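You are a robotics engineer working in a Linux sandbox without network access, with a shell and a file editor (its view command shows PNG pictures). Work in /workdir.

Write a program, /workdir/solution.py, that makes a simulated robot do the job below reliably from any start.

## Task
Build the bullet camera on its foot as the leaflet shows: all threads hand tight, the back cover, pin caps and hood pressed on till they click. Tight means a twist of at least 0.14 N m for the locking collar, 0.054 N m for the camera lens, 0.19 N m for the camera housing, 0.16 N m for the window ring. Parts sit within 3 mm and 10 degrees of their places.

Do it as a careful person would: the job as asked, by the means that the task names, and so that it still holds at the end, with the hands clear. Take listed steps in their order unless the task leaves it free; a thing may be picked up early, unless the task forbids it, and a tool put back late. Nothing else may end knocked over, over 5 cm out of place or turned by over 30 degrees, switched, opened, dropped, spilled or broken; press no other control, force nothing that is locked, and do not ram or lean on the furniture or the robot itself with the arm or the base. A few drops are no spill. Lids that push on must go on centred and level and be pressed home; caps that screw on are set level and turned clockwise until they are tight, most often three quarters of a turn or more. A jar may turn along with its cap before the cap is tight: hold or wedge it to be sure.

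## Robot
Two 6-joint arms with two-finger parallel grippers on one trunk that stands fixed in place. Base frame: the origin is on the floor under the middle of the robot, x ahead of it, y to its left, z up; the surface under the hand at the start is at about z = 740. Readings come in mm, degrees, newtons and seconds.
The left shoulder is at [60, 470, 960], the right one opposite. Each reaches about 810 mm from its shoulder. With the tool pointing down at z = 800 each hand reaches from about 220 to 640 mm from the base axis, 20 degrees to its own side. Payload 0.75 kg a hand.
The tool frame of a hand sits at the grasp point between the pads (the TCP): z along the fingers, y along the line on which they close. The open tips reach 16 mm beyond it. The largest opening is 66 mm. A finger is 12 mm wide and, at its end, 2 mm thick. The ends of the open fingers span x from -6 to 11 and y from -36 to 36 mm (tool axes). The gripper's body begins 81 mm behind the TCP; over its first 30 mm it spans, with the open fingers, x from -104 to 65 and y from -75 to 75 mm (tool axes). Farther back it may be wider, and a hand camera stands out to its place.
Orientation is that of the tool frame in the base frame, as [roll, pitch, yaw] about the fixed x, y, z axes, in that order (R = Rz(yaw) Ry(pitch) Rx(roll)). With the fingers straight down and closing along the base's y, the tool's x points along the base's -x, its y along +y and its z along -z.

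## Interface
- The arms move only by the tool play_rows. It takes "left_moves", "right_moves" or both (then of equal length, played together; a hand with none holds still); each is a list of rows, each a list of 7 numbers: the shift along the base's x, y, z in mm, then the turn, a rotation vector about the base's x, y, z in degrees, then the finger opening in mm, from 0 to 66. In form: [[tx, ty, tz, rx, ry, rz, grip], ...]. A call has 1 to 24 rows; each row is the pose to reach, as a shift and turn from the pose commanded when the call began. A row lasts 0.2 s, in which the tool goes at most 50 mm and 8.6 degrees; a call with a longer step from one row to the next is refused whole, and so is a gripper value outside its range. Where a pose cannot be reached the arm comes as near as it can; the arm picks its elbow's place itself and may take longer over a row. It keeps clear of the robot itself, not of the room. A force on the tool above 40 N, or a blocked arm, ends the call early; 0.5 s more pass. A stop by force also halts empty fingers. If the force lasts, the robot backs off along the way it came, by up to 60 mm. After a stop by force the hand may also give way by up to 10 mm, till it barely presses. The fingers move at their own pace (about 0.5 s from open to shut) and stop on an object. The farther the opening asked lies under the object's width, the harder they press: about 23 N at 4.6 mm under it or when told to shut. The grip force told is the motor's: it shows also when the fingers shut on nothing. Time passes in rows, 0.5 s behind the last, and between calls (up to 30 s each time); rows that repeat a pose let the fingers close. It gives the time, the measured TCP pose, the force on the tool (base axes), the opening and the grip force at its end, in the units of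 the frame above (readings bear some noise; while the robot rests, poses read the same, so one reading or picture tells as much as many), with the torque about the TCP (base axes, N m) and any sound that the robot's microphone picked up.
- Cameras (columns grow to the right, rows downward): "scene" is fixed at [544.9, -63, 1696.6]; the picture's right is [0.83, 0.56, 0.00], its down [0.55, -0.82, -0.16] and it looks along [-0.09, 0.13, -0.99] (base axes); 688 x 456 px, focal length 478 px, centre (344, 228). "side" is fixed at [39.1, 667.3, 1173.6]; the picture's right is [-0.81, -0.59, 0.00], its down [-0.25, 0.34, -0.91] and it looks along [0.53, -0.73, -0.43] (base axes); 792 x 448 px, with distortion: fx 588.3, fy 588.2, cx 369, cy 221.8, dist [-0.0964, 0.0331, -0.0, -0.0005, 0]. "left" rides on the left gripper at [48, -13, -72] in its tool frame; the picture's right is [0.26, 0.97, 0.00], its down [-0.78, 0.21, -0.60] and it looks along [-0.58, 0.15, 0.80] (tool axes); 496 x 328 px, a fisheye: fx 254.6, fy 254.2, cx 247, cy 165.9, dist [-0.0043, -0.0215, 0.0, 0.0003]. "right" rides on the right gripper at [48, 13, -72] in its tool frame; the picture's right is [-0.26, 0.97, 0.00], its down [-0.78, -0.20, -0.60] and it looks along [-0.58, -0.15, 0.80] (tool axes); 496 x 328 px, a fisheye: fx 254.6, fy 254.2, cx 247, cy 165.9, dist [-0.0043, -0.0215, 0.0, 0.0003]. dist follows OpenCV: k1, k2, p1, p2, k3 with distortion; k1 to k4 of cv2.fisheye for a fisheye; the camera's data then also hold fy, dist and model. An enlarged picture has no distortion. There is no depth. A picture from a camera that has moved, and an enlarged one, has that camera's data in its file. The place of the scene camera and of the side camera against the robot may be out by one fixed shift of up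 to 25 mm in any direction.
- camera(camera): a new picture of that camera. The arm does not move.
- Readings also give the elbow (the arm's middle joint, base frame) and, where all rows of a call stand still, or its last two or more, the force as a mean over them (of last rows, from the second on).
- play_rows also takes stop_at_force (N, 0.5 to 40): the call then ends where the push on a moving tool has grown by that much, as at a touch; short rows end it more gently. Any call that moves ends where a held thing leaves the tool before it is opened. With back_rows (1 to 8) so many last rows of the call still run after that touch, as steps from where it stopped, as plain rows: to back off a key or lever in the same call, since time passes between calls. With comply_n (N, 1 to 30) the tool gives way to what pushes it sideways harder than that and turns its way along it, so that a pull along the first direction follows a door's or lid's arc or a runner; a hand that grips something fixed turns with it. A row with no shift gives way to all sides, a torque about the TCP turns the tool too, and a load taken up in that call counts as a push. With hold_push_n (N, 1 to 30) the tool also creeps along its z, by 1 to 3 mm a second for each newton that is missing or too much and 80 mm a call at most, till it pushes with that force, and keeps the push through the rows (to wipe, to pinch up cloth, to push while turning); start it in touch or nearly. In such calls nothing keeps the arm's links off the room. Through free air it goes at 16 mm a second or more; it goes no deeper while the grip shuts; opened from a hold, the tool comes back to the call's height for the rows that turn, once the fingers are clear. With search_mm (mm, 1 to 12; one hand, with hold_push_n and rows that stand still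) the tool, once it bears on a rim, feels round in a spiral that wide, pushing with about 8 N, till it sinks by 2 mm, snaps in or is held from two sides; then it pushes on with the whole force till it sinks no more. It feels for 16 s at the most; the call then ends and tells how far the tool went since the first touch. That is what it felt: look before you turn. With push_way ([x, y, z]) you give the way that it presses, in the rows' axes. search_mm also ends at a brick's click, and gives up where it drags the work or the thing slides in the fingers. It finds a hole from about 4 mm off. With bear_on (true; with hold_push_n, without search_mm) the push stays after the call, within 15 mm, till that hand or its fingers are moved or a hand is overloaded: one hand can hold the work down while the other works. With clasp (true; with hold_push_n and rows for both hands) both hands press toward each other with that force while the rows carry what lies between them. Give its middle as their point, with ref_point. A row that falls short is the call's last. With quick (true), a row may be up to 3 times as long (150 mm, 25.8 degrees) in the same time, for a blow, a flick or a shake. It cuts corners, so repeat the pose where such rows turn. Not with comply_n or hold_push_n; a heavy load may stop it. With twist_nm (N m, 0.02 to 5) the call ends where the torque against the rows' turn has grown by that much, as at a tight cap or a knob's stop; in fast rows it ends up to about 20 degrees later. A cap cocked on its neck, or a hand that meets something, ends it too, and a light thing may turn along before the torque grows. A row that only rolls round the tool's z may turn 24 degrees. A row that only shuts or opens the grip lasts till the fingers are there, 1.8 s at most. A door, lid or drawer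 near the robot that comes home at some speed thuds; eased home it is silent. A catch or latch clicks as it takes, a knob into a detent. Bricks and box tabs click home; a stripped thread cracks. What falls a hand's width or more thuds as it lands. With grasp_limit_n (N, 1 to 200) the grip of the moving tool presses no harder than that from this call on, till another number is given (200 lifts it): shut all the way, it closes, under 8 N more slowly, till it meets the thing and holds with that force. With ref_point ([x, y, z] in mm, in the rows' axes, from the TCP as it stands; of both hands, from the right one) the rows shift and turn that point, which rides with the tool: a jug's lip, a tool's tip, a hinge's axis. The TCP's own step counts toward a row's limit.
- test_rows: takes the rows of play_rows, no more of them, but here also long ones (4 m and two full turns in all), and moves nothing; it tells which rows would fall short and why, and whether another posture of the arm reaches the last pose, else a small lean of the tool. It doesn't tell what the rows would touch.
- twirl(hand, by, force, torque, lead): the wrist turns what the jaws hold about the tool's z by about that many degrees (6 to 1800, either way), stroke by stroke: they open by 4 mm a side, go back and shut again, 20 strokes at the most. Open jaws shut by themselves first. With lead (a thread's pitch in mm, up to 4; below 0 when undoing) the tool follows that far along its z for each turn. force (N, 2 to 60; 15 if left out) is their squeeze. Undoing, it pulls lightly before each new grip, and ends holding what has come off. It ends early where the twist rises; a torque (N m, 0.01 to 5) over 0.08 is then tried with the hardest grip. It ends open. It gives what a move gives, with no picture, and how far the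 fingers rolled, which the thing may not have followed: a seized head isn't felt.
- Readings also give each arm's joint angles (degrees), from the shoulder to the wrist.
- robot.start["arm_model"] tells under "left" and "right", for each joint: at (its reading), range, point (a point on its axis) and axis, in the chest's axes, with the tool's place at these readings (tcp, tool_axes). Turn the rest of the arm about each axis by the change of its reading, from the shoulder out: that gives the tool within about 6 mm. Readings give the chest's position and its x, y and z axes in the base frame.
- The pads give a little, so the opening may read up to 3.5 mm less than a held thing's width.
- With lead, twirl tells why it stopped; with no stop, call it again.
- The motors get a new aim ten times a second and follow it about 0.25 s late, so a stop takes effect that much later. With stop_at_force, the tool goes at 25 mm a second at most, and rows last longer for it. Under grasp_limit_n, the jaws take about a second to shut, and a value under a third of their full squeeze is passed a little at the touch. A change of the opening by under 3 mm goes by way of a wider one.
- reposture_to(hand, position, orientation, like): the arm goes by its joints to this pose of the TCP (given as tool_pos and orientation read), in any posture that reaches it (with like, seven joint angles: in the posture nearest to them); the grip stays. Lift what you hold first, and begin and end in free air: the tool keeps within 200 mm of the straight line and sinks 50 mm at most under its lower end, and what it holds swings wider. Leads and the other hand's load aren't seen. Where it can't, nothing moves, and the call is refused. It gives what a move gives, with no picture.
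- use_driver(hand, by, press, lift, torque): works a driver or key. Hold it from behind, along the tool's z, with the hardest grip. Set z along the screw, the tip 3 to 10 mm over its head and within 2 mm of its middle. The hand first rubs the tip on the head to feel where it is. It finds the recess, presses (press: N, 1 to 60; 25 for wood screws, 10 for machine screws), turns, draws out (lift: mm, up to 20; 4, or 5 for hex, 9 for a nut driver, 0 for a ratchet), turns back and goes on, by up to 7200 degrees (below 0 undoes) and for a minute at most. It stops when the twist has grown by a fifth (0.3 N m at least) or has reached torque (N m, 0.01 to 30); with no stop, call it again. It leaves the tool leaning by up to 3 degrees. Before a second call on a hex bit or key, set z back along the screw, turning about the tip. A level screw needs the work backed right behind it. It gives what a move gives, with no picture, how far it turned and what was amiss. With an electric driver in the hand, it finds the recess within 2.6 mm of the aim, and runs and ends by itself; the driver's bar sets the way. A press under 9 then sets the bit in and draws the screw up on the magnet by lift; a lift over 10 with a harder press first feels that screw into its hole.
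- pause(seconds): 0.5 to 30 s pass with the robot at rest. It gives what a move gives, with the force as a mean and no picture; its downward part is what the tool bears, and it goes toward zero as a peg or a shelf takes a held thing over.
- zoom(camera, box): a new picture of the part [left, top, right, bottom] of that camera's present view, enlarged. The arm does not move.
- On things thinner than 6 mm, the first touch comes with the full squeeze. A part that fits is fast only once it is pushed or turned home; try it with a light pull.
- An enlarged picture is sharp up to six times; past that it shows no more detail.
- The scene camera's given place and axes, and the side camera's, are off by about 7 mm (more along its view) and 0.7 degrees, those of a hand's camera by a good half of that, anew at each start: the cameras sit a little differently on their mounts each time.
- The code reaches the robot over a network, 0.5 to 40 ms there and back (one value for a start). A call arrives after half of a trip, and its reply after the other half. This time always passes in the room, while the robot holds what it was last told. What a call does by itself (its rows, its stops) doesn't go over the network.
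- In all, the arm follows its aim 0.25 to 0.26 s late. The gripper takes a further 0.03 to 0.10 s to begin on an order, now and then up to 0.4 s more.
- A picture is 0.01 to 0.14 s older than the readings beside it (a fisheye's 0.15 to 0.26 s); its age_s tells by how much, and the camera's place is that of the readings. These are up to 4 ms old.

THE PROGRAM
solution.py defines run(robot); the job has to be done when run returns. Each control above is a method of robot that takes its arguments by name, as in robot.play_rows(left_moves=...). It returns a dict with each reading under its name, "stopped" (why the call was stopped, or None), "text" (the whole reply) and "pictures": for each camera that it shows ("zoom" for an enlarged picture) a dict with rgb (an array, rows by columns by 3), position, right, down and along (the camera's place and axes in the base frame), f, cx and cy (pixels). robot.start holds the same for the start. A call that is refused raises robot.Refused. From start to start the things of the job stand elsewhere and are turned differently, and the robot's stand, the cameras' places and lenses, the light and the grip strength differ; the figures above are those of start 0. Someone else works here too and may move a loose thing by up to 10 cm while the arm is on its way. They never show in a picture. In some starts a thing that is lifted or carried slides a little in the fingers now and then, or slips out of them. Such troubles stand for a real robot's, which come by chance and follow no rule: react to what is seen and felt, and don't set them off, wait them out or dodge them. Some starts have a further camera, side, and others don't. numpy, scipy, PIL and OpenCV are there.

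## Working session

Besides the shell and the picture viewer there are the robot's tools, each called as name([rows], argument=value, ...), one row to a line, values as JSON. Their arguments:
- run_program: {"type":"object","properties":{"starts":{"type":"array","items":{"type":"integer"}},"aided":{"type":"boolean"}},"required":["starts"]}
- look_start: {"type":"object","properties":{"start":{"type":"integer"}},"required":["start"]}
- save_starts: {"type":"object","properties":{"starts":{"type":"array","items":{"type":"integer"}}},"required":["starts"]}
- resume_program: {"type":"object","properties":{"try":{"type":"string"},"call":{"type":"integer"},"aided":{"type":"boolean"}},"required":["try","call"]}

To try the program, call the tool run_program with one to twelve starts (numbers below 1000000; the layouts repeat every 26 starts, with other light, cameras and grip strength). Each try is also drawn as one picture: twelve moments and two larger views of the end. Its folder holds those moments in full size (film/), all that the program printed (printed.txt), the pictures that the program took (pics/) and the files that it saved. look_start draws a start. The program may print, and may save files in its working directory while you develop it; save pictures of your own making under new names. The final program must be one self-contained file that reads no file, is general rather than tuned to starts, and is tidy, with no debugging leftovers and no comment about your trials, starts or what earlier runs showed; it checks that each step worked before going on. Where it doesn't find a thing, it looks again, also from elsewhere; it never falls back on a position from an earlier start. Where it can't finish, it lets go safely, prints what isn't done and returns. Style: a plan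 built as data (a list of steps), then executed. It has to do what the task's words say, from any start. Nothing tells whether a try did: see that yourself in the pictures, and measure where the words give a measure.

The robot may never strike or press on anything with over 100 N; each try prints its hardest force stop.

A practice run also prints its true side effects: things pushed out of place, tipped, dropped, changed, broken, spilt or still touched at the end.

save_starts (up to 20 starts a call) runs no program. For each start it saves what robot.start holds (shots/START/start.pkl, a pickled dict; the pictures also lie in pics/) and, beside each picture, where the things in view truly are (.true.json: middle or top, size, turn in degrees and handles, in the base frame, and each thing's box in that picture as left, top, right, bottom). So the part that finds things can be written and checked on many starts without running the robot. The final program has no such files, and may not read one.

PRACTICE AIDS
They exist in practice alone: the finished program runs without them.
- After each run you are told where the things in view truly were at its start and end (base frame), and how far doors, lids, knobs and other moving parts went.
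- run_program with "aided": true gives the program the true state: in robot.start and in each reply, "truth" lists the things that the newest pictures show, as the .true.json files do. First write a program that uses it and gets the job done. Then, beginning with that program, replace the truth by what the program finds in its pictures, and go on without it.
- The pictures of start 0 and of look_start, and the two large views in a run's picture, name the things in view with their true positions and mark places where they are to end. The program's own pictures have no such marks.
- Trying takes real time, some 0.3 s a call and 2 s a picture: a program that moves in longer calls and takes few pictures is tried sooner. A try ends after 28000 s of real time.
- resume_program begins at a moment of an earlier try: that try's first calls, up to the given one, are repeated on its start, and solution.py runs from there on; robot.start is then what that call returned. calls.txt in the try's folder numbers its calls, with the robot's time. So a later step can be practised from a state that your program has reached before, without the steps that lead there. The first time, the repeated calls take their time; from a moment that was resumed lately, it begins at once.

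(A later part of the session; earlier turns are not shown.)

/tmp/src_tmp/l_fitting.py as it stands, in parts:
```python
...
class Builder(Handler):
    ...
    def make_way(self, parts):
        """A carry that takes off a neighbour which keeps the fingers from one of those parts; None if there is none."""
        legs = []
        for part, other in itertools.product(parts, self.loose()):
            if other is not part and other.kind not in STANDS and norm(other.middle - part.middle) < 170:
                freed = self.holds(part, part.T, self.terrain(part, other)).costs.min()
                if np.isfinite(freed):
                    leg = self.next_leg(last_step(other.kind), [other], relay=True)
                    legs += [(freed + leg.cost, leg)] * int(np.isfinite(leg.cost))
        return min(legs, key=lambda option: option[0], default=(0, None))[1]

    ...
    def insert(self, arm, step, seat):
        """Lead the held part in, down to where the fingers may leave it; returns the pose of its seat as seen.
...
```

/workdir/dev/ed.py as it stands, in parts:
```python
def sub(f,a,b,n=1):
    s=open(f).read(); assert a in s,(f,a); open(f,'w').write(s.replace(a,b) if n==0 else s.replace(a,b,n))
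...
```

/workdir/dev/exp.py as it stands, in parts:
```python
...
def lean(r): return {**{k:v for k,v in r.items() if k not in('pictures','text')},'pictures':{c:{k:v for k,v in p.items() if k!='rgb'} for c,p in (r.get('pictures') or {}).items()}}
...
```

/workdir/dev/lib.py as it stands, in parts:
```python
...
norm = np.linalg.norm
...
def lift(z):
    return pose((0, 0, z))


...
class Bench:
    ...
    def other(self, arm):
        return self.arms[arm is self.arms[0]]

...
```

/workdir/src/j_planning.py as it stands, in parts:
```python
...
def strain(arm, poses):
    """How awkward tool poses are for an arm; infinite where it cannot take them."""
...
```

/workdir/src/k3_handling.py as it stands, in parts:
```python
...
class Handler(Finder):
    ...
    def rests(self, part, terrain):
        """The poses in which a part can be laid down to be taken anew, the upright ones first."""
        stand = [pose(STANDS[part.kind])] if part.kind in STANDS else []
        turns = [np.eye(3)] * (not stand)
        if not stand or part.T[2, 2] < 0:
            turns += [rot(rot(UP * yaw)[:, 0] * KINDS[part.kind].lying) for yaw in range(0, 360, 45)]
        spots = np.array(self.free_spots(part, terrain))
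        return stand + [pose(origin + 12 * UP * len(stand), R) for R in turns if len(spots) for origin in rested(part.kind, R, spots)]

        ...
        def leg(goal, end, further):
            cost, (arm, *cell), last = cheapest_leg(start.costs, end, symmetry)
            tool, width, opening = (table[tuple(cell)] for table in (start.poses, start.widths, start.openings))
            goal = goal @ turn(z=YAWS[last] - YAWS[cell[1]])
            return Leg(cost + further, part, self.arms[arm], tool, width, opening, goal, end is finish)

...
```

```bash
cd /workdir; cat src/j_planning.py src/i_bench.py src/m_plan.py src/z_run.py
```

```text
# ---------------------------------------------------------------- choosing grasps

# Grasps form a table. Its columns go round the part's axis; its rows are tilts of a grip on the sides, then two grips on the ends.
TILTS, YAWS = np.arange(-180, 180, 5), np.arange(0, 360, 10)
TURNS = np.array([[grasp_pose(0, yaw, tilt) for yaw in YAWS] for tilt in TILTS])
END_GRIPS = np.array([[tool_pose((0, 0, 0), yaw, 90, roll) @ pose(-GRIP) for yaw in YAWS] for roll in (-90, 90)])


def strain(arm, poses):
    """How awkward tool poses are for an arm; infinite where it cannot take them."""
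    q = arm.model.joints(poses)
    spare = np.minimum(q - LOWEST, HIGHEST - q)
    clear = (apply_all(forward(q, arm.side)[0], GRIPPER_CORE)[..., ::2] > TRUNK).any(-1).all(-1)
    cost = (np.maximum(1 - spare / (18, 20, 29, 66, 21, 26), 0) ** 2 * (2, 3, 4.2, 3.5, 3, 2.5)).sum(-1)
    cost += (q[..., 3] / 70) ** 2 + 1.5 * np.maximum(2.5 - spare[..., 1], 0) ** 2
    return np.where((spare > 0).all(-1) & clear, cost, np.inf)


def within_limits(arm, poses, grace):
    q = arm.model.joints(poses)
    return ((q > LOWEST - grace) & (q < HIGHEST + (grace, 1, grace, grace, grace, grace))).all()


def opening_for(kind, spare=13):
    return int(min(WIDEST, round(KINDS[kind].width + spare)))


def leeway(kind, T, poses):
    """How far back from those poses the fingers come and go, if the part at T nearly fills them."""
    return unit(np.cross(T[:3, 2], poses[..., :3, 1])) * 22 * (KINDS[kind].width > WIDEST - 6)


@dataclass
class Holds:
    """The table of grasps of a part in one pose: each arm's cost, the tool's pose, the width gripped and the opening."""
    costs: np.ndarray
    poses: np.ndarray
    widths: np.ndarray
    openings: np.ndarray


def holds(arms, kind, T, terrain, rise, spares, climb=0.0):
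    """All ways to hold a part at T and rise from there, with the fingers opened by one of the spares more than its width.

    To clear the terrain, they may take it up to climb higher.
    """
    poses = np.vstack([T @ lift(KINDS[kind].height) @ TURNS, T @ lift(length(kind) / 2) @ END_GRIPS])
    widths = np.r_[np.full(len(TURNS), KINDS[kind].width), np.full(len(END_GRIPS), length(kind))][:, None] + 0 * YAWS
    lean = np.degrees(np.arccos(np.clip(-poses[..., 2, 2], -1, 1)))
    costs = np.array([np.maximum(strain(arm, poses), 0.5 * strain(arm, lift(rise) @ poses)) for arm in arms])
    costs += np.where(lean < 58, (lean / 38) ** 2 + 6 * poses[..., 2, 1] ** 2, np.inf)
    costs[:, len(TURNS):] += 1 if KINDS[kind].width < 20 else np.inf
    best, openings, climbs = np.full(lean.shape, np.inf), 0 * widths, np.zeros((*lean.shape, 3))
    for (i, spare), width in itertools.product(enumerate(spares), np.unique(widths)):
        cells = np.nonzero(np.isfinite(costs).any(0) & (widths == width) & (best > 3 * i))
        opening, tools = int(min(WIDEST, round(width + spare))), poses[cells]
        fingers = apply_all(tools, gripper_points(opening)[0])
        up = np.clip(1.4 - terrain.above(fingers, 1).min(1), 0, climb)
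        shifts = 0.7 * up[:, None] * tools[:, :3, 2] * (1, 1, 0) * (T[2, 2] > 0.9)
        shifts[:, 2] = up = np.clip(1.4 - terrain.above(fingers + shifts[:, None], 1).min(1), 0, climb)
        tools[:, :3, 3] += shifts
        room = terrain.room(tools, opening)
        if leeway(kind, T, tools).any():
            tools[:, :3, 3] += leeway(kind, T, tools)
            room = np.minimum(room, terrain.room(tools, opening))
        extra = np.where(room > 0, np.interp(room, Terrain.MARGINS, (6, 2, 0.6, 0)), np.inf) + 3 * i + (up / 3) ** 2
        better = extra < best[cells]
        cells = tuple(index[better] for index in cells)
        best[cells], openings[cells], climbs[cells] = extra[better], opening, shifts[better]
    poses[..., :3, 3] += climbs
    return Holds(costs + best, poses, widths, openings)


def cheapest_leg(start, end, symmetry):
    """The best way to carry between two cost tables: its cost, the grasp, and its yaw at the end."""
    period = len(YAWS) // symmetry if symmetry else 1
    ends = end.reshape(*end.shape[:2], -1, period)
    total = start + np.tile(ends.min(2), len(YAWS) // period)
    arm, tilt, yaw = np.unravel_index(total.argmin(), total.shape)
    return total[arm, tilt, yaw], (arm, tilt, yaw), ends[arm, tilt, :, yaw % period].argmin() * period + yaw % period


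def within_reach(arm, T):
    """T, drawn in towards the shoulder if the arm would be stretched too far."""
    for _ in range(40):
        if arm.model.joints(T)[2] > LOWEST[2] + 1:
            break
        T = pose(4 * unit((arm.model.base - T)[:3, 3] * (1, 1, 0))) @ T
    return T


def route(arm, goal, terrain, load):
    """Joint readings along the lowest way to a tool pose that passes well over everything."""
    points = np.vstack([*gripper_points(int(arm.opening)), load])[::3]
    ends = arm.T, goal
    for level in np.arange(min(T[2, 3] for T in ends), 300, 20):
        rises = [max(least, level - T[2, 3]) for least, T in zip((0, 12), ends)]
        ups = [[arm.model.joints(within_reach(arm, lift(z) @ T)) for z in np.linspace(0, rise, int(rise / 15) + 2)]
               for rise, T in zip(rises, ends)]
        swept = apply_all(arm.model.tool(np.linspace(ups[0][-1], ups[1][-1], 16)), points)
        away = max(norm(swept[0, :, :2] - swept[-1, :, :2], axis=1))
        if away < 8 or terrain.above(swept, 12).min() > 14:
            break
    return ups[0][1:] + ups[1][::-1]


def clearance(arm, path, other, poses):
    """How near one arm comes to the other, each at any of its list of joint readings."""
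    return cdist(arm.skeleton(np.array(path)).reshape(-1, 3), other.skeleton(np.array(poses)).reshape(-1, 3)).min()


def eye_pose(arm, point, distance, yaw, dip, tilt):
    """The tool's pose from which its camera sees the point, looking towards yaw and down by dip."""
    T = tool_pose((0, 0, 0), yaw, tilt)
    return pose(point - distance * rot(UP * yaw) @ rot((0, dip, 0))[:, 0] - apply(T, arm.model.mount[:3, 3])) @ T


def heading(arm, point):
    return np.degrees(np.arctan2(*(point - arm.model.base[:3, 3])[1::-1]))
# ---------------------------------------------------------------- what lies on the table

@dataclass(frozen=True)
class Kind:
    height: float                           # where on its axis the fingers take it
    width: float                            # how wide it is there
    colours: str
    symmetry: int = 0                       # in how many turns it fits; 0 for any
    count: int = 1
    fallen: tuple = (90,)                   # how far it may be tilted when it has fallen over
    lying: float = 90                       # how far it is tilted when it is laid down to be turned over
    detour: float = 5                       # what it costs to stand it down on the way
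    squeeze: float = FULL                   # how hard it is held; a thin board that is squeezed too hard tips over

    @property
    def shades(self):
        return [COLOURS.index(name) for name in self.colours.split()]


BOARD = dict(symmetry=1, fallen=(180,), lying=78, squeeze=18)
KINDS = {
    "power": Kind(-0.5, 44.6, "green yellow", **BOARD),
    "sensor": Kind(-0.5, 44.6, "blue", **BOARD),
    "infrared": Kind(-0.5, 44.6, "red", **BOARD),
    "seal": Kind(1, 56, "orange red", fallen=()),
    "cover": Kind(36.5, 49.4, "white", symmetry=2, fallen=(118,), lying=47, detour=12),
    "housing": Kind(42, 56, "white"),
    "hood": Kind(19, 62, "white", symmetry=1, fallen=(90, 197)),
    "window": Kind(12.5, 56, "dark", fallen=(90, 180)),
    "lens": Kind(20, 16, "dark", fallen=(90, 180)),
    "collar": Kind(7, 29.8, "dark white"),
    "cap": Kind(8.5, 9, "yellow", count=2, fallen=(90, 180)),
    "spacer": Kind(7.5, 9, "white", count=4),
}


@dataclass(eq=False)
class Part:
    kind: str
    T: np.ndarray
    fitted: bool = False
    quality: float = 1.0                    # how well the pictures bore out its pose

    @property
    def shape(self):
        return SHAPES[self.kind]

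    @property
    def points(self):
        return apply(self.T, cloud(self.kind))

    @property
    def middle(self):
        return apply(self.T, UP * length(self.kind) / 2)

    @property
    def rolls(self):
        """Whether it is a small part that lies on its side."""
        return KINDS[self.kind].width < 20 and abs(self.T[2, 2]) < 0.5

    @property
    def on_stand(self):
        return self.kind in STANDS and norm(gap(self.T, pose(STANDS[self.kind]))) < 2.5


@functools.lru_cache(None)
def landmarks(stocked):
    """The mat and its fixtures, with those kinds of parts on their stands."""
    shape = Shape().include(SHAPES["kit"], pose()).include(SHAPES["foot"], pose())
    for kind in stocked:
        shape.include(SHAPES[kind], pose(STANDS[kind]))
    return shape


@functools.lru_cache(None)
def cloud(kind, step=1.2):
    return SHAPES[kind].surface(step, slice(1, None) if kind == "kit" else slice(None))


def length(kind):
    return cloud(kind)[:, 2].max()


def ground(points, margin=0):
    """The height of the mat or the table at those points."""
    lows, highs = np.transpose(MAT)
    return np.where(((lows - margin < points[..., :2]) & (points[..., :2] < highs + margin)).all(-1), 0.0, TABLE)


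class Terrain:
    """The height of everything on the table, on a 1 mm grid in the kit's frame."""

    CORNER, SIZE = np.array([-420, -620]), np.array([800, 1240])
    MARGINS = (1, 3, 6, 12)

    def __init__(self, parts, clutter=None):
        self.heights = np.full(self.SIZE, TABLE, np.float32)
        for corner in itertools.product((0, 1), (0, 1), [0]) if clutter is not None else ():
            self.heights[self.cells(clutter + corner)] = clutter[:, 2]
        (x0, y0), (x1, y1) = np.transpose(MAT) - self.CORNER
        self.heights[x0:x1 + 1, y0:y1 + 1] = 0
        for points in [cloud("kit"), cloud("stands")] + [part.points for part in parts]:
            np.maximum.at(self.heights, self.cells(points), points[:, 2])
        self.widened = {}

    def cells(self, points):
        cells = np.clip(np.rint(points[..., :2] - self.CORNER).astype(int), 0, self.SIZE - 1)
        return cells[..., 0], cells[..., 1]

    def under(self, points):
        return self.heights[self.cells(points)]

    def above(self, points, margin):
        """How high the points are over all that lies within margin of them."""
        if margin not in self.widened:
            disc = cv2.getStructuringElement(cv2.MORPH_ELLIPSE, (2 * margin + 1,) * 2)
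            self.widened[margin] = cv2.dilate(self.heights, disc)
        return points[..., 2] - self.widened[margin][self.cells(points)]

    def room(self, poses, opening):
        """For each tool pose: the widest of the margins that the gripper keeps, or 0."""
        fingers, body = (apply_all(poses, points) for points in gripper_points(opening))
        room = np.zeros(len(poses))
        for margin in self.MARGINS:
            wide = max(6, margin)
            free = (self.above(fingers, margin).min(1) > 0.4) & (self.above(body, wide).min(1) > 2 + margin / 2)
            room[free] = margin
        return room


BARE = Terrain([])
# ---------------------------------------------------------------- the job

BODY = ("foot", "collar", "cover")
PLAN = [
    Step("collar", "screw", seat=30, entry=42, free=36, onto=("foot",), slack=0.4, pitch=1.5, tight=0.14, squeeze=19),
    Step("cover", "click", seat=26, entry=42, free=28, onto=("foot", "collar"), slack=0.3, button=(0, 0, 41)),
    Step("seal", "slide", seat=56, entry=66, free=63, onto=BODY, slack=0.5),
    Step("power", "slide", seat=67, entry=102, free=75, onto=BODY),
    Step("spacer", "slide", seat=68.6, entry=102, free=86, onto=BODY, at=PINS[0]),
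    Step("spacer", "slide", seat=68.6, entry=102, free=86, onto=BODY, at=PINS[1]),
    Step("sensor", "slide", seat=79.6, entry=102, free=83, onto=BODY),
    Step("spacer", "slide", seat=81.2, entry=102, free=90, onto=BODY, at=PINS[0]),
    Step("spacer", "slide", seat=81.2, entry=102, free=90, onto=BODY, at=PINS[1]),
    Step("lens", "screw", seat=83.8, entry=89.6, free=86.5, onto=("sensor",), slack=0.3, pitch=1, tight=0.054, squeeze=15),
    Step("infrared", "slide", seat=92.4, entry=109.8, free=95, onto=BODY, slack=0.5),
    Step("cap", "click", seat=94.5, entry=102, free=96.5, onto=BODY, at=PINS[0], slack=0.5, button=(0, 0, 12)),
    Step("cap", "click", seat=94.5, entry=102, free=96.5, onto=BODY, at=PINS[1], slack=0.5, button=(0, 0, 12)),
    Step("housing", "screw", seat=60.4, entry=106.5, free=64.3, onto=BODY, slack=0.8, pitch=1.5, tight=0.19, squeeze=16),
    Step("window", "screw", seat=108.7, entry=114.4, free=112.3, onto=("housing",), slack=0.4, pitch=1.5, tight=0.16, squeeze=14),
    Step("hood", "click", seat=98.5, entry=124.7, free=101.5, onto=("housing", "window"), slack=0.4, button=(-28.4, 0, 28.5)),
]
ATTEMPTS = 8
MISHAPS = Trouble, ValueError, IndexError   # the latter two where a picture or a search leaves nothing to compute with


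def last_step(kind):
    return [step for step in PLAN if step.kind == kind][-1]


def carry_out(builder, step):
    """Do a step, and after a mishap sort things out and try again."""
    for attempt in range(ATTEMPTS):
        try:
            if attempt:
                builder.recover(step, attempt)
            if step is PLAN[0]:
                builder.clear_ahead()
            return builder.put_on(step)
        except MISHAPS as trouble:
            print(f"{step.kind}: {trouble}")
            dbg("TROUBLE", trouble, traceback.format_exc() if not isinstance(trouble, Trouble) else "")
    raise Trouble(f"the {step.kind} could not be put on")


def leave(builder, step):
    """Lay down what the hands hold, and take them away from the work."""
    for arm in sorted(builder.arms, key=lambda arm: arm.T[2, 3]):
        with contextlib.suppress(*MISHAPS):
            builder.stand_back(arm, step)
def run(robot):
    builder, done = Builder(robot), 0
    try:
        builder.take_stock()
        for step in PLAN:
            carry_out(builder, step)
            done += 1
        print("The camera is built.")
    except MISHAPS as trouble:
        print(f"Stopped: {trouble}. Not put on: {', '.join(step.kind for step in PLAN[done:])}.")
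    leave(builder, PLAN[min(done, len(PLAN) - 1)])
```

```bash
cd /workdir; cat src/k1_bench.py src/k2_finding.py src/j_seeing.py; grep -n TILTS src/*.py
```

```text
# ---------------------------------------------------------------- both arms at the table

class Bench:
    """The two arms and what is known of the things before them."""

    def __init__(self, robot):
        self.sounds = []
        self.failures = []                  # the arms and tool poses with which a part could not be gripped
        self.arms = [Arm(robot, hand, self.sounds) for hand in ("left", "right")]
        self.parts = [Part("foot", pose(), fitted=True)]
        self.clutter = None
        self.site = pose()                  # where the foot stands

    def other(self, arm):
        return self.arms[arm is self.arms[0]]

    def on_camera(self, part):
        return norm((part.middle - self.site[:3, 3])[:2]) < 30 and part.T[2, 3] > 20

    def terrain(self, *without):
        return Terrain([p for p in self.parts if p not in without and all(p is not arm.held for arm in self.arms)], self.clutter)

    def screens(self, *parts, reach=110):
        """What may hide those parts."""
        for arm in self.arms:
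            if arm.held:
                arm.held.T = arm.T @ arm.hold
        near = [(p.shape, p.T) for p in self.parts if p not in parts and norm(p.middle - parts[-1].middle) < reach]
        return near + [(SHAPES["kit"], pose())] * bool(parts[-1].points[:, 2].min() < -3)

    def travel(self, arm, goal, polite=False):
        """Go over everything to a pose of the tool; unless polite, have the other arm get out of the way."""
        load = apply(arm.hold, cloud(arm.held.kind, 4)) if arm.held else np.zeros((0, 3))
        path, other = route(arm, goal, self.terrain(), load), self.other(arm)
        swept = np.vstack([np.linspace(a, b, 2 + int(np.abs(b - a).max() / 5)) for a, b in zip([arm.q, *path], path)])
        if not polite and clearance(arm, swept, other, [other.q]) < 115:
            self.park(other)
        arm.follow(path)

    def park(self, arm):
        if np.abs(arm.q - arm.park).max() > 4:
            self.travel(arm, arm.model.tool(arm.park), polite=True)

    def watch(self, arm, poses):
        """Have the other hand look at the foot from the side, clear of this arm at those poses of its tool."""
        other, point, work = self.other(arm), self.site[:3, 3] + 85 * UP, arm.model.joints(np.array(poses))
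        options = np.array(list(itertools.product((270, 300, 330), (0, -12, -24, 12), (17, 23, 29), (10, 20, 30))))
        eyes = np.array([eye_pose(other, point, distance, heading(other, point) + other.side * yaw, dip, tilt)
                         for distance, yaw, dip, tilt in options])
        joints = other.model.joints(eyes)
        costs = strain(other, eyes) + np.abs(options - (270, 0, 17, 30)) @ (0.01, 0.03, 0.06, 0.02)
        costs += (np.abs(joints - other.q).max(1) > 4) + 20 * (self.terrain().room(lift(-12) @ eyes, int(WIDEST)) < 12)
        for i in np.argsort(costs)[:np.isfinite(costs).sum()]:
            if clearance(other, [joints[i]], arm, work) > 125:
                if np.abs(joints[i] - other.q).max() > 4:
                    other.opening = WIDEST
                    self.travel(other, eyes[i], polite=True)
                    self.sight(other)
                return
        self.park(other)

    def sight(self, arm, search=12):
        """Take a wide picture, and learn from the mat and its fixtures where the hand truly is."""
        arm.shift(np.zeros(3))
        view, found = arm.view(), []
        shape = landmarks(tuple(p.kind for p in self.parts if p.on_stand and p is not arm.held))
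        believed, doubt = view.T, 4 * arm.model.doubt(view.q) + np.diag([1, 1, 0, 0, 0, 0.1]) ** 2
        if arm.held:
            view.screens.append((arm.held.shape, arm.T @ arm.hold))
        for roll in (0, -2.5, 2.5, -5, 5)[:1 + 4 * (search > 20)]:
            view.T = believed @ turn(z=roll)
            found.append(locate(view, shape, doubt, search, (10, 8, 6, 5, 4, 3, 2.5, 2, 2)))
            if found[-1].share > 0.75:
                break
        best = max(found, key=lambda f: f.share)
        dbg("sight", arm.hand, best.share, best.count, gap(believed, best.T))
        view.T, view.slop, view.fields = believed, (0.4, 0.4), {}
        if best.share > 0.5 and best.count > 60:
            arm.model.learn(view.q, best.T, best.weight)
            view.T = best.T
        return view
# ---------------------------------------------------------------- looking for the parts

# Where the left hand looks from (place, yaw and tilt of the tool); the right hand's looks are their mirror images.
LOOKS = (((-235, 130, 190), -10, -12), ((-120, 120, 150), -55, 0), ((-190, 230, 170), -80, 0), ((-225, 300, 190), 0, -10),
         ((-50, 300, 170), -10, 0), ((10, 200, 170), -20, 8), ((-40, 170, 130), -70, 15), ((-130, 20, 140), -10, 15),
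         ((-35, 35, 175), -45, 30))


class Finder(Bench):
    """Finds the mat and the parts that lie about on it."""

    def find_kit(self):
        """Put both arms' models into the frame of the mat."""
        for x, y, z in ((320, 240, 1000), (400, 200, 1080), (280, 330, 1080)):
            views = []
            for arm in self.arms:
                arm.follow([inverse(inv(arm.shoulder) @ tool_pose((x, y * arm.side, z), -20 * arm.side, 0), arm.side)])
            for arm in self.arms:
                arm.shift(np.zeros(3))
                views.append(arm.view())
            picture = arm.ask("camera", camera="scene")["pictures"]["scene"]
            kit = find_mat(views + [View(picture, camera_pose(picture))])
            if kit is not None:
                break
        else:
            raise Trouble("the kit's mat is not in sight")
        for arm in self.arms:
            arm.model = Calibration(arm.side, inv(kit) @ arm.shoulder, arm.mount0)
            arm.follow([arm.park])
        self.parts += [Part(kind, pose(at)) for kind, at in STANDS.items()]

    def look_round(self, arm, stray):
        """Pictures of this arm's half of the mat, from places that stray that far from the usual ones."""
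        views, terrain, mirror = [], self.terrain(), (1, arm.side, 1)
        for i, (point, yaw, tilt) in enumerate(LOOKS):
            new = len(arm.model.sightings) < 2
            T = tool_pose(np.add(point, stray) * mirror, yaw * arm.side, tilt)
            while terrain.room(lift(-35) @ within_reach(arm, T)[None], int(WIDEST)) < 12:
                T = lift(10) @ T
            arm.opening = 40 if new and i == 1 else WIDEST
            self.travel(arm, within_reach(arm, T))
            if new:
                arm.shift(np.zeros(3))
                arm.sight_fingers()
            views.append(self.sight(arm, 60 if new else 12))
        self.park(arm)
        return views

    def viewpoints(self, part):
        """Two arms and poses of their tools that show the part from near by, from different sides."""
        point, terrain, around, options = part.middle, self.terrain(), self.terrain(part), []
        grid = np.array(list(itertools.product((140, 180, 230), range(-120, 121, 15), (-15, 0, 15, 30))))
        for arm in self.arms:
            eyes = np.array([eye_pose(arm, point, distance + KINDS[part.kind].width / 2, heading(arm, point) + yaw, 54 - tilt, tilt)
                             for distance, yaw, tilt in grid])
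            rays = unit(apply_all(eyes, arm.model.mount[None, :3, 3]) - point)
            hidden = (around.above(point + rays * np.arange(6, 130, 2)[:, None], 3) < 0).any(1)
            costs = strain(arm, eyes) + grid[:, 0] / 30 + np.abs(grid[:, 2] - 10) / 20 + 8 * hidden
            costs[terrain.room(lift(-12) @ eyes, int(WIDEST)) < 12] = np.inf
            options += [(cost, arm, eye, ray[0]) for cost, eye, ray in zip(costs, eyes, rays) if np.isfinite(cost)]
        options = sorted(options, key=lambda option: option[0])[:150]
        if len(options) < 2:
            return []
        pair = min(itertools.combinations(options, 2),
                   key=lambda pair: pair[0][0] + pair[1][0] + 8 * max(0.0, pair[0][3] @ pair[1][3] - 0.55))
        return [option[1:3] for option in pair]

    def inspect(self, part, strays=()):
        """Settle from two close pictures how a part lies, there or shifted by one of the strays; returns whether it shows at all."""
        views = []
        for arm, eye in self.viewpoints(part):
            arm.opening = WIDEST
            self.travel(arm, eye)
            wide = self.sight(arm)
            views.append(arm.view(part.middle, 32 + KINDS[part.kind].width))
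            views[-1].T, views[-1].slop = wide.T @ inv(camera_pose(wide.lens)) @ camera_pose(views[-1].lens), (0.5, 0.5)
        if views:
            turns, others = [part.T[:3, :3], *postures(part.kind)], [p for p in self.parts if p is not part]
            for place in (part.middle + [0 * UP, *strays]) * (1, 1, 0):
                part.quality, T = examine(part.kind, views, place, 3 + 0.3 * KINDS[part.kind].width, turns, others)
                if part.quality > 0.45:
                    break
            part.T = right_way_round(part.kind, views, T)
            dbg("inspected", part.kind, Fit(part.T, part.quality, 0, None, np.zeros((2, 3))), part.T, views)
        return part.quality > 0.45

    def follow_up(self, part):
        """Find a part that may have rolled or toppled since it was let go."""
        step = 7 + 0.3 * KINDS[part.kind].width
        if not self.inspect(part, [ring * step * rot(UP * yaw)[:, 0] for ring in (1, 2) for yaw in range(0, 360, 60 // ring)]):
            raise Lost(f"the {part.kind} has rolled away")

    def missing(self):
        return [name for name, kind in KINDS.items() for _ in range(kind.count - sum(p.kind == name for p in self.parts))]

    def take_stock(self):
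        """Find the mat and the parts; what is not seen at first is looked for from other places."""
        self.find_kit()
        for attempt in range(3):
            if self.missing():
                self.survey(attempt)

    def survey(self, attempt):
        """Look over the whole mat: check the parts that are known, and find those that are not."""
        stray = 12 * min(attempt, 3) * (rot(UP * 130 * attempt)[:, 0] + UP / 2)
        views, mistaken = [view for arm in self.arms for view in self.look_round(arm, stray)], []
        for part in [p for p in self.parts if not p.fitted]:
            quality, _ = polish(part.kind, nearest_views(views, part.kind, part.middle), part.T, (1, 1, 0.5), 1, self.screens(part))
            dbg("checked", part.kind, quality)
            if quality < 0.38 or self.on_camera(part):
                self.parts.remove(part)
        for _ in range(5):
            found, self.clutter = find_parts(views, self.parts, self.missing(), mistaken)
            self.parts += found
            dbg("found", *found)
            doubted = [part for part in found if part.quality < 0.75 or angle(part.T[:3, 2], UP) > 3]
            wrong = {part: Part(part.kind, part.T) for part in doubted}
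            wrong = {part: first for part, first in wrong.items() if not self.inspect(part)}
            self.parts, mistaken = [p for p in self.parts if p not in wrong], [*mistaken, *wrong.values()]
            if not wrong:
                break
# ---------------------------------------------------------------- finding the kit and its parts

def find_mat(views):
    """The kit's pose in the base frame: where the mat's outline takes in most blue and least wood; or None."""
    xs, ys = np.meshgrid(np.arange(0, 1100, 5), np.arange(-800, 800, 5), indexing="ij")
    points, votes = np.dstack([xs, ys, 0 * xs + 750]), np.zeros(xs.shape, np.float32)
    for view in views:
        pixels = view.pixels(points)
        r, g, b = np.moveaxis(view.sample(view.rgb, pixels) + 10.0, -1, 0)
        votes += view.within(pixels) * (1.0 * ((b > 1.3 * r) & (b > 1.1 * g) & (b > 80)) - ((r > 1.3 * b) & (r > 90)))
    options = []
    for yaw in range(-40, 41, 2):
        local = (np.dstack(np.meshgrid(*[np.arange(-400, 401, 5)] * 2, [0], indexing="ij")) @ rot(UP * yaw)).T
        inside = np.all([(low < v) & (v < high) for v, (low, high) in zip(local, MAT)], 0).T
        scores = cv2.filter2D(votes, -1, inside.astype(np.float32), borderType=cv2.BORDER_CONSTANT)
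        options.append((scores.max() - 2 * abs(yaw), yaw, scores.argmax()))
    score, yaw, cell = max(options)
    return pose(points.reshape(-1, 3)[cell]) @ turn(z=yaw) if score > 2000 else None


GRID = np.stack(np.meshgrid(np.arange(-276, 232, 2.0), np.arange(-470, 472, 2.0), 0, indexing="ij"), -1)[:, :, 0]
FIXTURES = (np.abs(GRID[..., 0] + 35) > 225) | np.any([(np.abs(GRID[..., :2] - at) < half).all(-1) for at, half, _ in NESTS], 0)

CLUTTER = 70, 52, 36                        # how high other things are taken to be: as a rule, and where they hem in a part


def disc(radius):
    return cv2.getStructuringElement(cv2.MORPH_ELLIPSE, (2 * int(radius / 2) + 1,) * 2)


def colour_shares(views, height):
    """For each place of the grid, at that height over the ground: the share of the pictures that show each colour."""
    points = GRID + UP * (ground(GRID) + height)[..., None]
    votes = np.zeros((*GRID.shape[:2], len(COLOURS)), np.float32)
    for view in views:
        shown = cv2.resize(np.uint8(view.shows(points[1::3, 1::3])), GRID.shape[1::-1], interpolation=cv2.INTER_NEAREST)
        pixels = view.pixels(points)
        i, j = np.nonzero(cv2.erode(shown, disc(4)) & view.within(pixels))
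        u, v = np.rint(pixels[i, j]).astype(int).T
        votes[i, j, view.colours[v, u]] += (200 / norm(points[i, j] - view.T[:3, 3], axis=1)) ** 2
    return votes / (votes.sum(2, keepdims=True) + 0.05)


def find_clutter(shares, parts, size):
    """Where things of over that size, which are no parts, stand beside the mat."""
    bare = cv2.blur(shares[..., COLOURS.index("wood")], (3, 3)) > 0.3
    other = ~bare & (ground(GRID, 8) < 0) & (GRID[..., 0] > MAT[0][0] - 30) & ~footprints(parts, 8)
    return cv2.morphologyEx(np.uint8(other), cv2.MORPH_OPEN, disc(size / 2)) > 0


def footprints(parts, margin):
    covered = np.zeros(GRID.shape[:2], np.uint8)
    for part in parts:
        cv2.fillConvexPoly(covered, cv2.convexHull(np.int32(np.rint((part.points - GRID[0, 0])[::7, 1::-1] / 2))), 1)
    return cv2.dilate(covered, disc(margin)) > 0


def seeds(kind, shares, taken):
    """The likeliest places for a part: blobs of its colours that do not run on to both sides."""
    radius, scores = KINDS[kind].width / 2, []
    shades = KINDS[kind].shades + [COLOURS.index("dark")] * (kind in ("housing", "hood"))
    steps = [np.rint(rot(UP * a)[:2, 0] * (radius + 2)).astype(int) for a in range(0, 180, 30)]
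    for layer in shares[:1 + (length(kind) > 15) + (length(kind) > 40)]:
        own = cv2.filter2D(layer[..., shades].sum(2) * ~taken, -1, np.float32(disc(radius) / disc(radius).sum()))
        beside = [np.minimum(np.roll(own, step, (0, 1)), np.roll(own, -step, (0, 1))) for step in steps]
        scores.append(own - np.max(beside, 0))
    scores = np.max(scores, 0) * ~taken
    peaks = np.nonzero((scores >= cv2.dilate(scores, disc(0.6 * radius + 6))) & (scores > 0.08))
    return GRID[peaks][np.argsort(-scores[peaks])]


def postures(kind):
    """The ways in which a part may stand, lean or lie."""
    leaning = [(25, 6)] if KINDS[kind].width < 20 else [(12, 8), (24, 12), (36, 16), (48, 16)]
    rings = [(0, 1), *leaning, *[(tilt, 1 if tilt == 180 else 9 if kind == "spacer" else 18) for tilt in KINDS[kind].fallen]]
    return [rot(UP * (180 if kind == "spacer" and tilt == 90 else 360) * i / count) @ rot((0, tilt, 0))
            for tilt, count in rings for i in range(count)]


def rested(kind, R, places):
    """The origins of a part that is turned by R and rests on the table, the mat or a fixture, with its middle over those places."""
    points = (cloud(kind, 1 + KINDS[kind].width // 10) - UP * length(kind) / 2) @ R.T
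    points = points[points[:, 2] < points[:, 2].min() - TABLE]
    heights = (BARE.under(places[:, None] + points) - points[:, 2]).max(1)
    return np.c_[places[:, :2], heights] - R[:, 2] * length(kind) / 2


def match(kind, views, R, origins, others, blur, handicaps=0.0):
    """Of the poses with these origins, the one whose edges best suit the pictures; and its score."""
    T, scores, total = pose(origins.mean(0), R), np.zeros(len(origins)), 0.3
    middle = R[:, 2] * length(kind) / 2
    for view in views:
        points, tangents, _ = view.edges_of(SHAPES[kind], T, others)
        if len(points) >= 10:
            some = slice(None, None, len(points) // 80 + 1)
            pixels, normals = view.normals(apply(T, points[some]), tangents[some] @ R.T)
            shifts = view.pixels(origins + middle) - view.pixels(T[:3, 3] + middle)
            scores += edge_scores(view, pixels, normals, shifts, blur)
            total += 1
    scores = scores / total - handicaps
    return scores.max(), pose(origins[scores.argmax()], R)


def colour_share(kind, views, T):
    """How much of the part's shape at T has the part's colours in the pictures."""
    points = cloud(kind, 1 + KINDS[kind].width // 10)
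    points = apply(T, points + (2 if KINDS[kind].width < 20 else 0.8) * unit(UP * length(kind) / 2 - points))
    hits = []
    for view in views:
        u, v = np.rint(view.pixels(points[view.shows(points)])).astype(int).T
        hits += list(np.isin(view.colours[v, u], KINDS[kind].shades))
    return np.mean(hits) if hits else 0.0


def hole_turn(kind, view, T):
    """How far a board at T has to be turned to put its holes where the picture has them, with nothing beside them."""
    yaws, scores = np.arange(-90, 90, 3), []
    for P in (T @ turn(z=yaw) for yaw in yaws):
        points, tangents, _ = view.edges_of(HOLES, P, [(SHAPES[kind], P)])
        pixels, normals = view.normals(apply(P, points), tangents @ P[:3, :3].T)
        scores.append(len(points) and edge_scores(view, pixels, normals, np.mgrid[-1:2, -1:2].reshape(2, -1).T, 3).max())
    beside = np.max([np.roll(scores, i) for i in (-8, -7, -6, 6, 7, 8)], 0)
    return yaws[np.argmax(scores - 0.7 * beside - 0.08 * (np.abs(yaws) > 4))]


def polish(kind, views, T, shift, tilt, others, search=0):
    """Fit a part from T, which is that far out in place and tilt; returns how well it fits, from 0 to 1, and its pose."""
    shape, symmetry, near = SHAPES[kind], KINDS[kind].symmetry, views[0].lens.get("model") != "fisheye"
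    middle = pose(apply(T, UP * length(kind) / 2))
    sigma = spread((*shift, 0.01, 0.01, 0.01), T, middle) + spread((0, 0, 0, tilt, tilt, 6 if symmetry else 0), T, pose(middle[:3, 3], T[:3, :3]))
    found = fit(shape, views, T, sigma, search, others, reaches=(8, 6, 4, 3, 2, 2)[0 if near else 1:])
    if symmetry:
        if kind in BOARDS:
            yaw = hole_turn(kind, views[0], found.T) if near else 0
        else:
            yaw = max(range(0, 360 // symmetry, 10),
                      key=lambda yaw: match(kind, views, found.T[:3, :3] @ rot(UP * yaw), found.T[None, :3, 3], others, 1.5)[0])
        found = fit(shape, views, found.T @ turn(z=yaw), sigma, 0, others, reaches=(4, 3, 2, 2))
    return found.share * min(1.0, (0.55 if near else 0.25) + colour_share(kind, views, found.T)), found.T


def held_pose(kind, views, T, pads, others):
    """Fit a part that was last known at T, and may have slid between the pads or turned about them."""
    small = KINDS[kind].width < 10          # little shows of its tilt

    def settled(start):
        sigma = spread((1.5, 0.4, 1.5, 2.5 if kind in STANDS else 1, 1 if small else 3, 1), start, pads)
        found = fit(SHAPES[kind], views, start, sigma, 0, others, reaches=(7, 5, 4, 3, 2.5, 2))
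        step = gap(pads, found.T @ inv(T) @ pads)
        return found.share - 0.008 * norm(step[:3]) - (0.012 if small else 0.003) * norm(step[3:]), found

    results = [settled(T)]
    if results[0][0] < 0.8:
        ticks, options = np.arange(-7, 7.1, 0.7), []
        slides = np.array([(x, y, z) for x in ticks for y in (-0.6, 0, 0.6) for z in ticks if np.hypot(x, z) < 8])
        pivots = [a * pads[:3, 1] for a in (0, -5, 5, -10, 10, -16, 16, -23, 23, -30, 30)]
        pivots += [a * np.cross(pads[:3, 1], T[:3, 2]) for a in (-5, 5, -10, 10) if kind in STANDS]
        for pivot in pivots:
            P = nudged(pads, np.r_[0, 0, 0, pivot]) @ inv(pads) @ T
            handicaps = 0.004 * norm(slides, axis=1) + 0.001 * norm(pivot)
            options.append(match(kind, views, P[:3, :3], P[:3, 3] + slides @ pads[:3, :3].T, others, 5, handicaps))
        results += [settled(P) for _, P in options[:1] + sorted(options[1:], key=lambda option: -option[0])[:3]]
    return max(results, key=lambda result: result[0])[1]


def end_for_end(kind, T):
    return T @ lift(length(kind)) @ turn(x=180)


def seam_shows(view, T):
    """How much darker than the wall beside it the line is where the seam of a housing at T would run."""
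    out = np.array([rot(UP * a)[:, 0] for a in range(0, 360, 5)])
    points = apply(T, 28 * out[:, None] + UP * (SEAM + np.arange(-4, 4.1, 0.25))[:, None])
    seen = view.shows(points[:, 16]) & ((unit(view.T[:3, 3] - points[:, 16]) * (out @ T[:3, :3].T)).sum(1) > 0.35)
    if seen.sum() < 3:
        return 0.0
    light = np.log(view.sample(view.rgb, view.pixels(points[seen])).mean(2) + 10).mean(0)
    return (np.minimum(light[:-12], light[12:]) - light[6:-6]).max()


def right_way_round(kind, views, T):
    """T, or T end for end if the part is a housing whose seam says so."""
    other = end_for_end(kind, T)
    return other if kind == "housing" and max(seam_shows(view, other) - seam_shows(view, T) for view in views) > 0.06 else T


def nearest_views(views, kind, place):
    """The five pictures that show a part at that place best."""
    around = place * (1, 1, 0) + UP * ground(place) + np.vstack([cloud(kind, 12), UP])
    return sorted(views, key=lambda view: -view.shows(around).mean() ** 2 * view.scale(place))[:5]


def examine(kind, views, place, reach, turns, parts):
    """The best pose of a part near that place, in any of those postures; and how well it fits, from 0 to 1."""
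    ticks = np.arange(-reach, reach + 0.1, 0.8 + reach / 12)
    places = place + np.array([(x, y, 0) for x in ticks for y in ticks if np.hypot(x, y) <= reach + 1])
    views = nearest_views(views, kind, place)
    others = [(p.shape, p.T) for p in parts if norm(p.middle - place) < 90] + [(SHAPES["kit"], pose())] * bool(ground(place, -10))
    blur = float(np.clip(np.round(1.2 * views[0].scale(place)), 2, 5))
    options = sorted((match(kind, views[:4], R, rested(kind, R, places), (), blur) for R in turns), key=lambda o: -o[0])
    results = [(0.0, options[0][1])]
    flipped = [(score, end_for_end(kind, T)) for score, T in options[:2] if kind in ("cap", "lens") and T[2, 2] < 0.5]
    for score, T in options[:4] + flipped:
        if score > 0.17:
            quality, free = polish(kind, views, T, (3, 3, 1.5), 5, others)
            results.append((quality - 0.05 * (1 + (KINDS[kind].width < 20) + (free[2, 2] < -0.5)), free))
            for start in (T, free):
                if angle(start[:3, 2], UP) < 5 + 150 / KINDS[kind].width:
                    level = swing(start[:3, 2], UP) @ start[:3, :3]
                    origin = rested(kind, level, apply(start, [UP * length(kind) / 2]))[0]
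                    results.append(polish(kind, views, pose(origin, level), (2, 2, 0.2), 0, others))
    quality, T = max(results, key=lambda result: result[0])
    witnesses = sum(view.shows(apply(T, [UP * length(kind) / 2]))[0] for view in views)
    return quality * (1 if witnesses > 1 else 0.72), T


def on_lettering(T):
    return (np.abs(T[:2, 3] - LETTERING[0]) < LETTERING[1]).all()


def find_parts(views, parts, kinds, mistaken):
    """Look for one more part for each of the kinds listed; returns those that were found, and the clutter."""
    shares = [colour_shares(views, height) for height in (5, 15, 32)]
    kinds, found = list(kinds), []
    for small, thorough in itertools.product((False, True), repeat=2):
        for kind in KINDS:
            if kind in kinds and small == (KINDS[kind].width < 20):
                known = parts + found
                clutter = np.uint8(find_clutter(shares[0], known, 60 if small else 120))
                taken = FIXTURES | footprints(known, 4) | (cv2.dilate(clutter, disc(6)) > 0)
                places = seeds(kind, shares, taken)[:(4 if thorough else 8) + 4 * kinds.count(kind)]
                turns = postures(kind)[:None if thorough else 1]
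                reach = 4 + 0.35 * KINDS[kind].width
                results = [examine(kind, views, place, reach, turns, known) for place in places]
                for quality, T in sorted(results, key=lambda result: 0.2 * on_lettering(result[1]) - result[0]):
                    part = Part(kind, T, quality=quality)
                    apart = all(cdist(part.points[::9], p.points[::9]).min() > 0.5 and norm(p.middle - part.middle) > 8 for p in parts + found)
                    apart &= all(p.kind != kind or norm((p.middle - part.middle)[:2]) > 10 for p in mistaken)
                    if kind in kinds and quality > (0.35 if thorough else 0.7) and apart:
                        kinds.remove(kind)
                        found.append(part)
    return found, GRID[find_clutter(shares[0], parts + found, 60)] + UP * CLUTTER[0]
src/j_planning.py:4:TILTS, YAWS = np.arange(-180, 180, 5), np.arange(0, 360, 10)
src/j_planning.py:5:TURNS = np.array([[grasp_pose(0, yaw, tilt) for yaw in YAWS] for tilt in TILTS])
src/l_fitting.py:165:        finish[:, :len(TILTS)] += np.select([TILTS >= 15, abs(TILTS + 32) < 15], [0, 6], np.inf)[:, None]
src/l_fitting.py:307:        button, rows = step.button or rim[apply(part.T, rim)[:, 2].argmax()], (TILTS >= 15) & (TILTS <= 45)
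src/l_fitting.py:329:        for arm, (tilt, row) in itertools.product(self.arms, zip(TILTS, poses)):
```

```bash
cd /workdir; cat > /tmp/e1.py <<'EOF'
import sys; sys.path.insert(0,'dev')
from ed import *
sub('src/j_planning.py', '''    costs = np.array([np.maximum(strain(arm, poses), 0.5 * strain(arm, lift(rise) @ poses)) for arm in arms])
    costs += np.where(lean < 58, (lean / 38) ** 2 + 6 * poses[..., 2, 1] ** 2, np.inf)
''', '''    costs, steep = np.full((len(arms), *lean.shape), np.inf), poses[lean < 58]
    costs[:, lean < 58] = [np.maximum(strain(arm, steep), 0.5 * strain(arm, lift(rise) @ steep)) for arm in arms]
    costs += (lean / 38) ** 2 + 6 * poses[..., 2, 1] ** 2
''')
sub('src/l_fitting.py', '''                    legs += [(freed + leg.cost, leg)] * int(np.isfinite(leg.cost))
''', '''                    if np.isfinite(leg.cost) and norm((leg.goal - other.T)[:2, 3]) > 25:
                        legs.append((freed + leg.cost, leg))
''')
sub('src/k3_handling.py', '''        """The poses in which a part can be laid down to be taken anew, the upright ones first."""
''', '''        """The poses in which a part can be laid down to be taken anew, the upright ones first.

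        A board that lies on its back is let go nearly on edge, a little over the mat, so that it falls onto its feet.
        """
''')
EOF
python /tmp/e1.py; python dev/build.py; cat dev/plan1.py; cat /tmp/t16.py; cat dev/x_f.py
```

```text
import sys,glob,json,time,types; sys.path.insert(0,"/workdir/dev")
from sv import *
import lib
lib.dbg=lambda *a: None
def truth(s):
    out=[]
    for f in glob.glob(f'/workdir/shots/{s}/**/*.true.json',recursive=True):
        d=json.load(open(f)); d=d if isinstance(d,list) else d.get('things',d)
        for t in d:
            if not any(u['name']==t['name'] and norm(np.subtract(u['centre'],t['centre']))<3 for u in out): out.append(t)
    return out
def bench(s):
    st=pickle.load(open(f'/workdir/shots/{s}/start.pkl','rb')); b=Builder(types.SimpleNamespace(start=st)); tr=truth(s)
    for n,at in (('sensor board',(395,255,763)),('power board',(485,255,763))):
        c=[t for t in tr if t['name']==n]
        if c: K=np.array(c[0]['centre'])-at+[530,20,750.]; break
    for a in b.arms: a.model=Calibration(a.side,pose(-K)@a.shoulder,a.mount0); a.q=a.park
    b.parts+=[Part(k,pose(at)) for k,at in STANDS.items()]
    rng=np.random.default_rng(s)
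    for t in tr:
        k=NAME.get(t['name'])
        if k and k not in STANDS:
            c=np.array(t['centre'])-K; R=rot(UP*(t['yaw']+90))
            if t['tilt']>4:
                if t['tilt']>80 or k=='cover': ax=rot(UP*rng.uniform(0,360))[:,0]
                else:
                    d=[c[0]+210,110-c[0],c[1]+300,300-c[1]]; o=np.array([(-1,0,0),(1,0,0),(0,-1,0),(0,1,0)])[np.argmin(d)]; ax=np.cross(UP,o)
                R=rot(ax*t['tilt'])@R
            b.parts.append(Part(k,pose(rested(k,R,c[None]*(1,1,0))[0],R)))
    return b,K
if __name__=='__main__':
  for s in [int(a) for a in sys.argv[1:]] or range(26):
    b,K=bench(s); out=[]; t0=time.time()
    def desc(leg):
        part=leg.part; G=inv(part.T)@leg.tool; rel=angle(G[:3,2],-UP)*np.sign(-G[2,0])
        return f"{leg.arm.hand[0]}{leg.cost:.0f}(t{angle(part.T[:3,2],UP):.0f}g{rel:.0f}{'E' if leg.width!=KINDS[part.kind].width else ''}{'T' if leg.opening-leg.width<8 and leg.width<50 else ''})"
    for _ in range(10):
        leg=b.next_clearing()
        if leg is None: break
        out.append('<'+leg.part.kind+desc(leg)+'>'); leg.part.T=leg.goal
    for step in PLAN:
        seat=pose((*step.at,step.seat)); parts=b.loose(step.kind)
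        if not parts: b.parts.append(Part(step.kind,seat,True)); continue
        txt=''
        for _ in range(5):
            leg=b.next_leg(step,parts); part=leg.part
            if not np.isfinite(leg.cost):
                leg=b.make_way(parts)
                if leg is None: txt+="INF"; break
                txt+="way "+leg.part.kind
            txt+=desc(leg); leg.part.T=leg.goal
            if leg.last: break
        part.T=seat@turn(z=0); part.fitted=True
        if _ or leg.cost>10 or 'g-' in txt: out.append(step.kind+':'+txt)
        if step.finish=='screw':
            b.placed=part; y=b.stroke_plan(step).yaws
            if y[0]-y[-1]<65: out.append(f'[{step.kind} {y[0]-y[-1]:.0f}]')
    print(s,(K-(530,20,750))[:2],'%.0fs'%(time.time()-t0),' '.join(out),flush=True)
import sys,time; sys.path.insert(0,'/tmp')
from t12 import *
rng=np.random.default_rng(0)
for s,kind,tilt in [(1,'infrared',180),(18,'power',180),(0,'sensor',180),(1,'window',180),(18,'window',180),(1,'hood',197),(0,'hood',90),(1,'seal',0),(18,'seal',0),(1,'lens',180),(1,'cap',180),(1,'housing',180)]:
    b,K=bench(s); step=last_step(kind); i=PLAN.index(step)
    for st in PLAN[:i]:
        p=b.loose(st.kind)
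        if p: p[0].T=pose((*st.at,st.seat)); p[0].fitted=True
    b.clutter=np.array([[300,0,70.]])
    p=b.loose(kind)[0]
    for at in ((-21,71),(-70,0),(10,-75)):
        R=rot(UP*rng.uniform(0,360))@rot((0,tilt,0)); p.T=pose(rested(kind,R,np.array([[*at,0.]]))[0],R); out=[]; t0=time.time()
        for _ in range(5):
            l=b.any_leg(step,[p])
            if l is None: out.append('NONE'); break
            out.append(f"{l.part.kind[:3]} {l.arm.hand[0]}{l.cost:.0f} lean{angle(l.tool[:3,2],-UP):.0f} ->"+('LAST' if l.last else f"{l.goal[:2,3].round()} t{angle(l.goal[:3,2],UP):.0f}"))
            if l.last: break
            l.part.T=l.goal
            if kind in BOARDS and l.goal[2,2]<0.9: l.part.T=pose(l.goal[:3,3]*(1,1,0),swing(l.goal[:3,2],UP)@l.goal[:3,:3])
        print(s,kind,at,' | '.join(out),'%.0fs'%(time.time()-t0),flush=True)
import os,resource
START=int(os.getcwd().split('start')[-1])
SUB={}; DEFAULT=range(16)
def run2(robot):
    b=Builder(robot); b.robot=robot; G['b']=b; b.K=kit_origin(robot); t0=time.time(); i=0
    def stamp(*a): log('=====',*a,'t',robot.last.get('time'),'call',robot.n,'cpu %.0f real %.0f rss %d'%(time.process_time(),time.time()-t0,resource.getrusage(0).ru_maxrss/1000))
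    try:
        stamp(-1,'survey'); b.take_stock(); log('missing',b.missing())
        for i in SUB.get(START,DEFAULT):
            stamp(i,PLAN[i].kind); carry_out(b,PLAN[i])
        log('DONE')
    except Trouble as e: log('GAVE UP',e)
    leave(b,PLAN[i]); stamp(99,'end')
```

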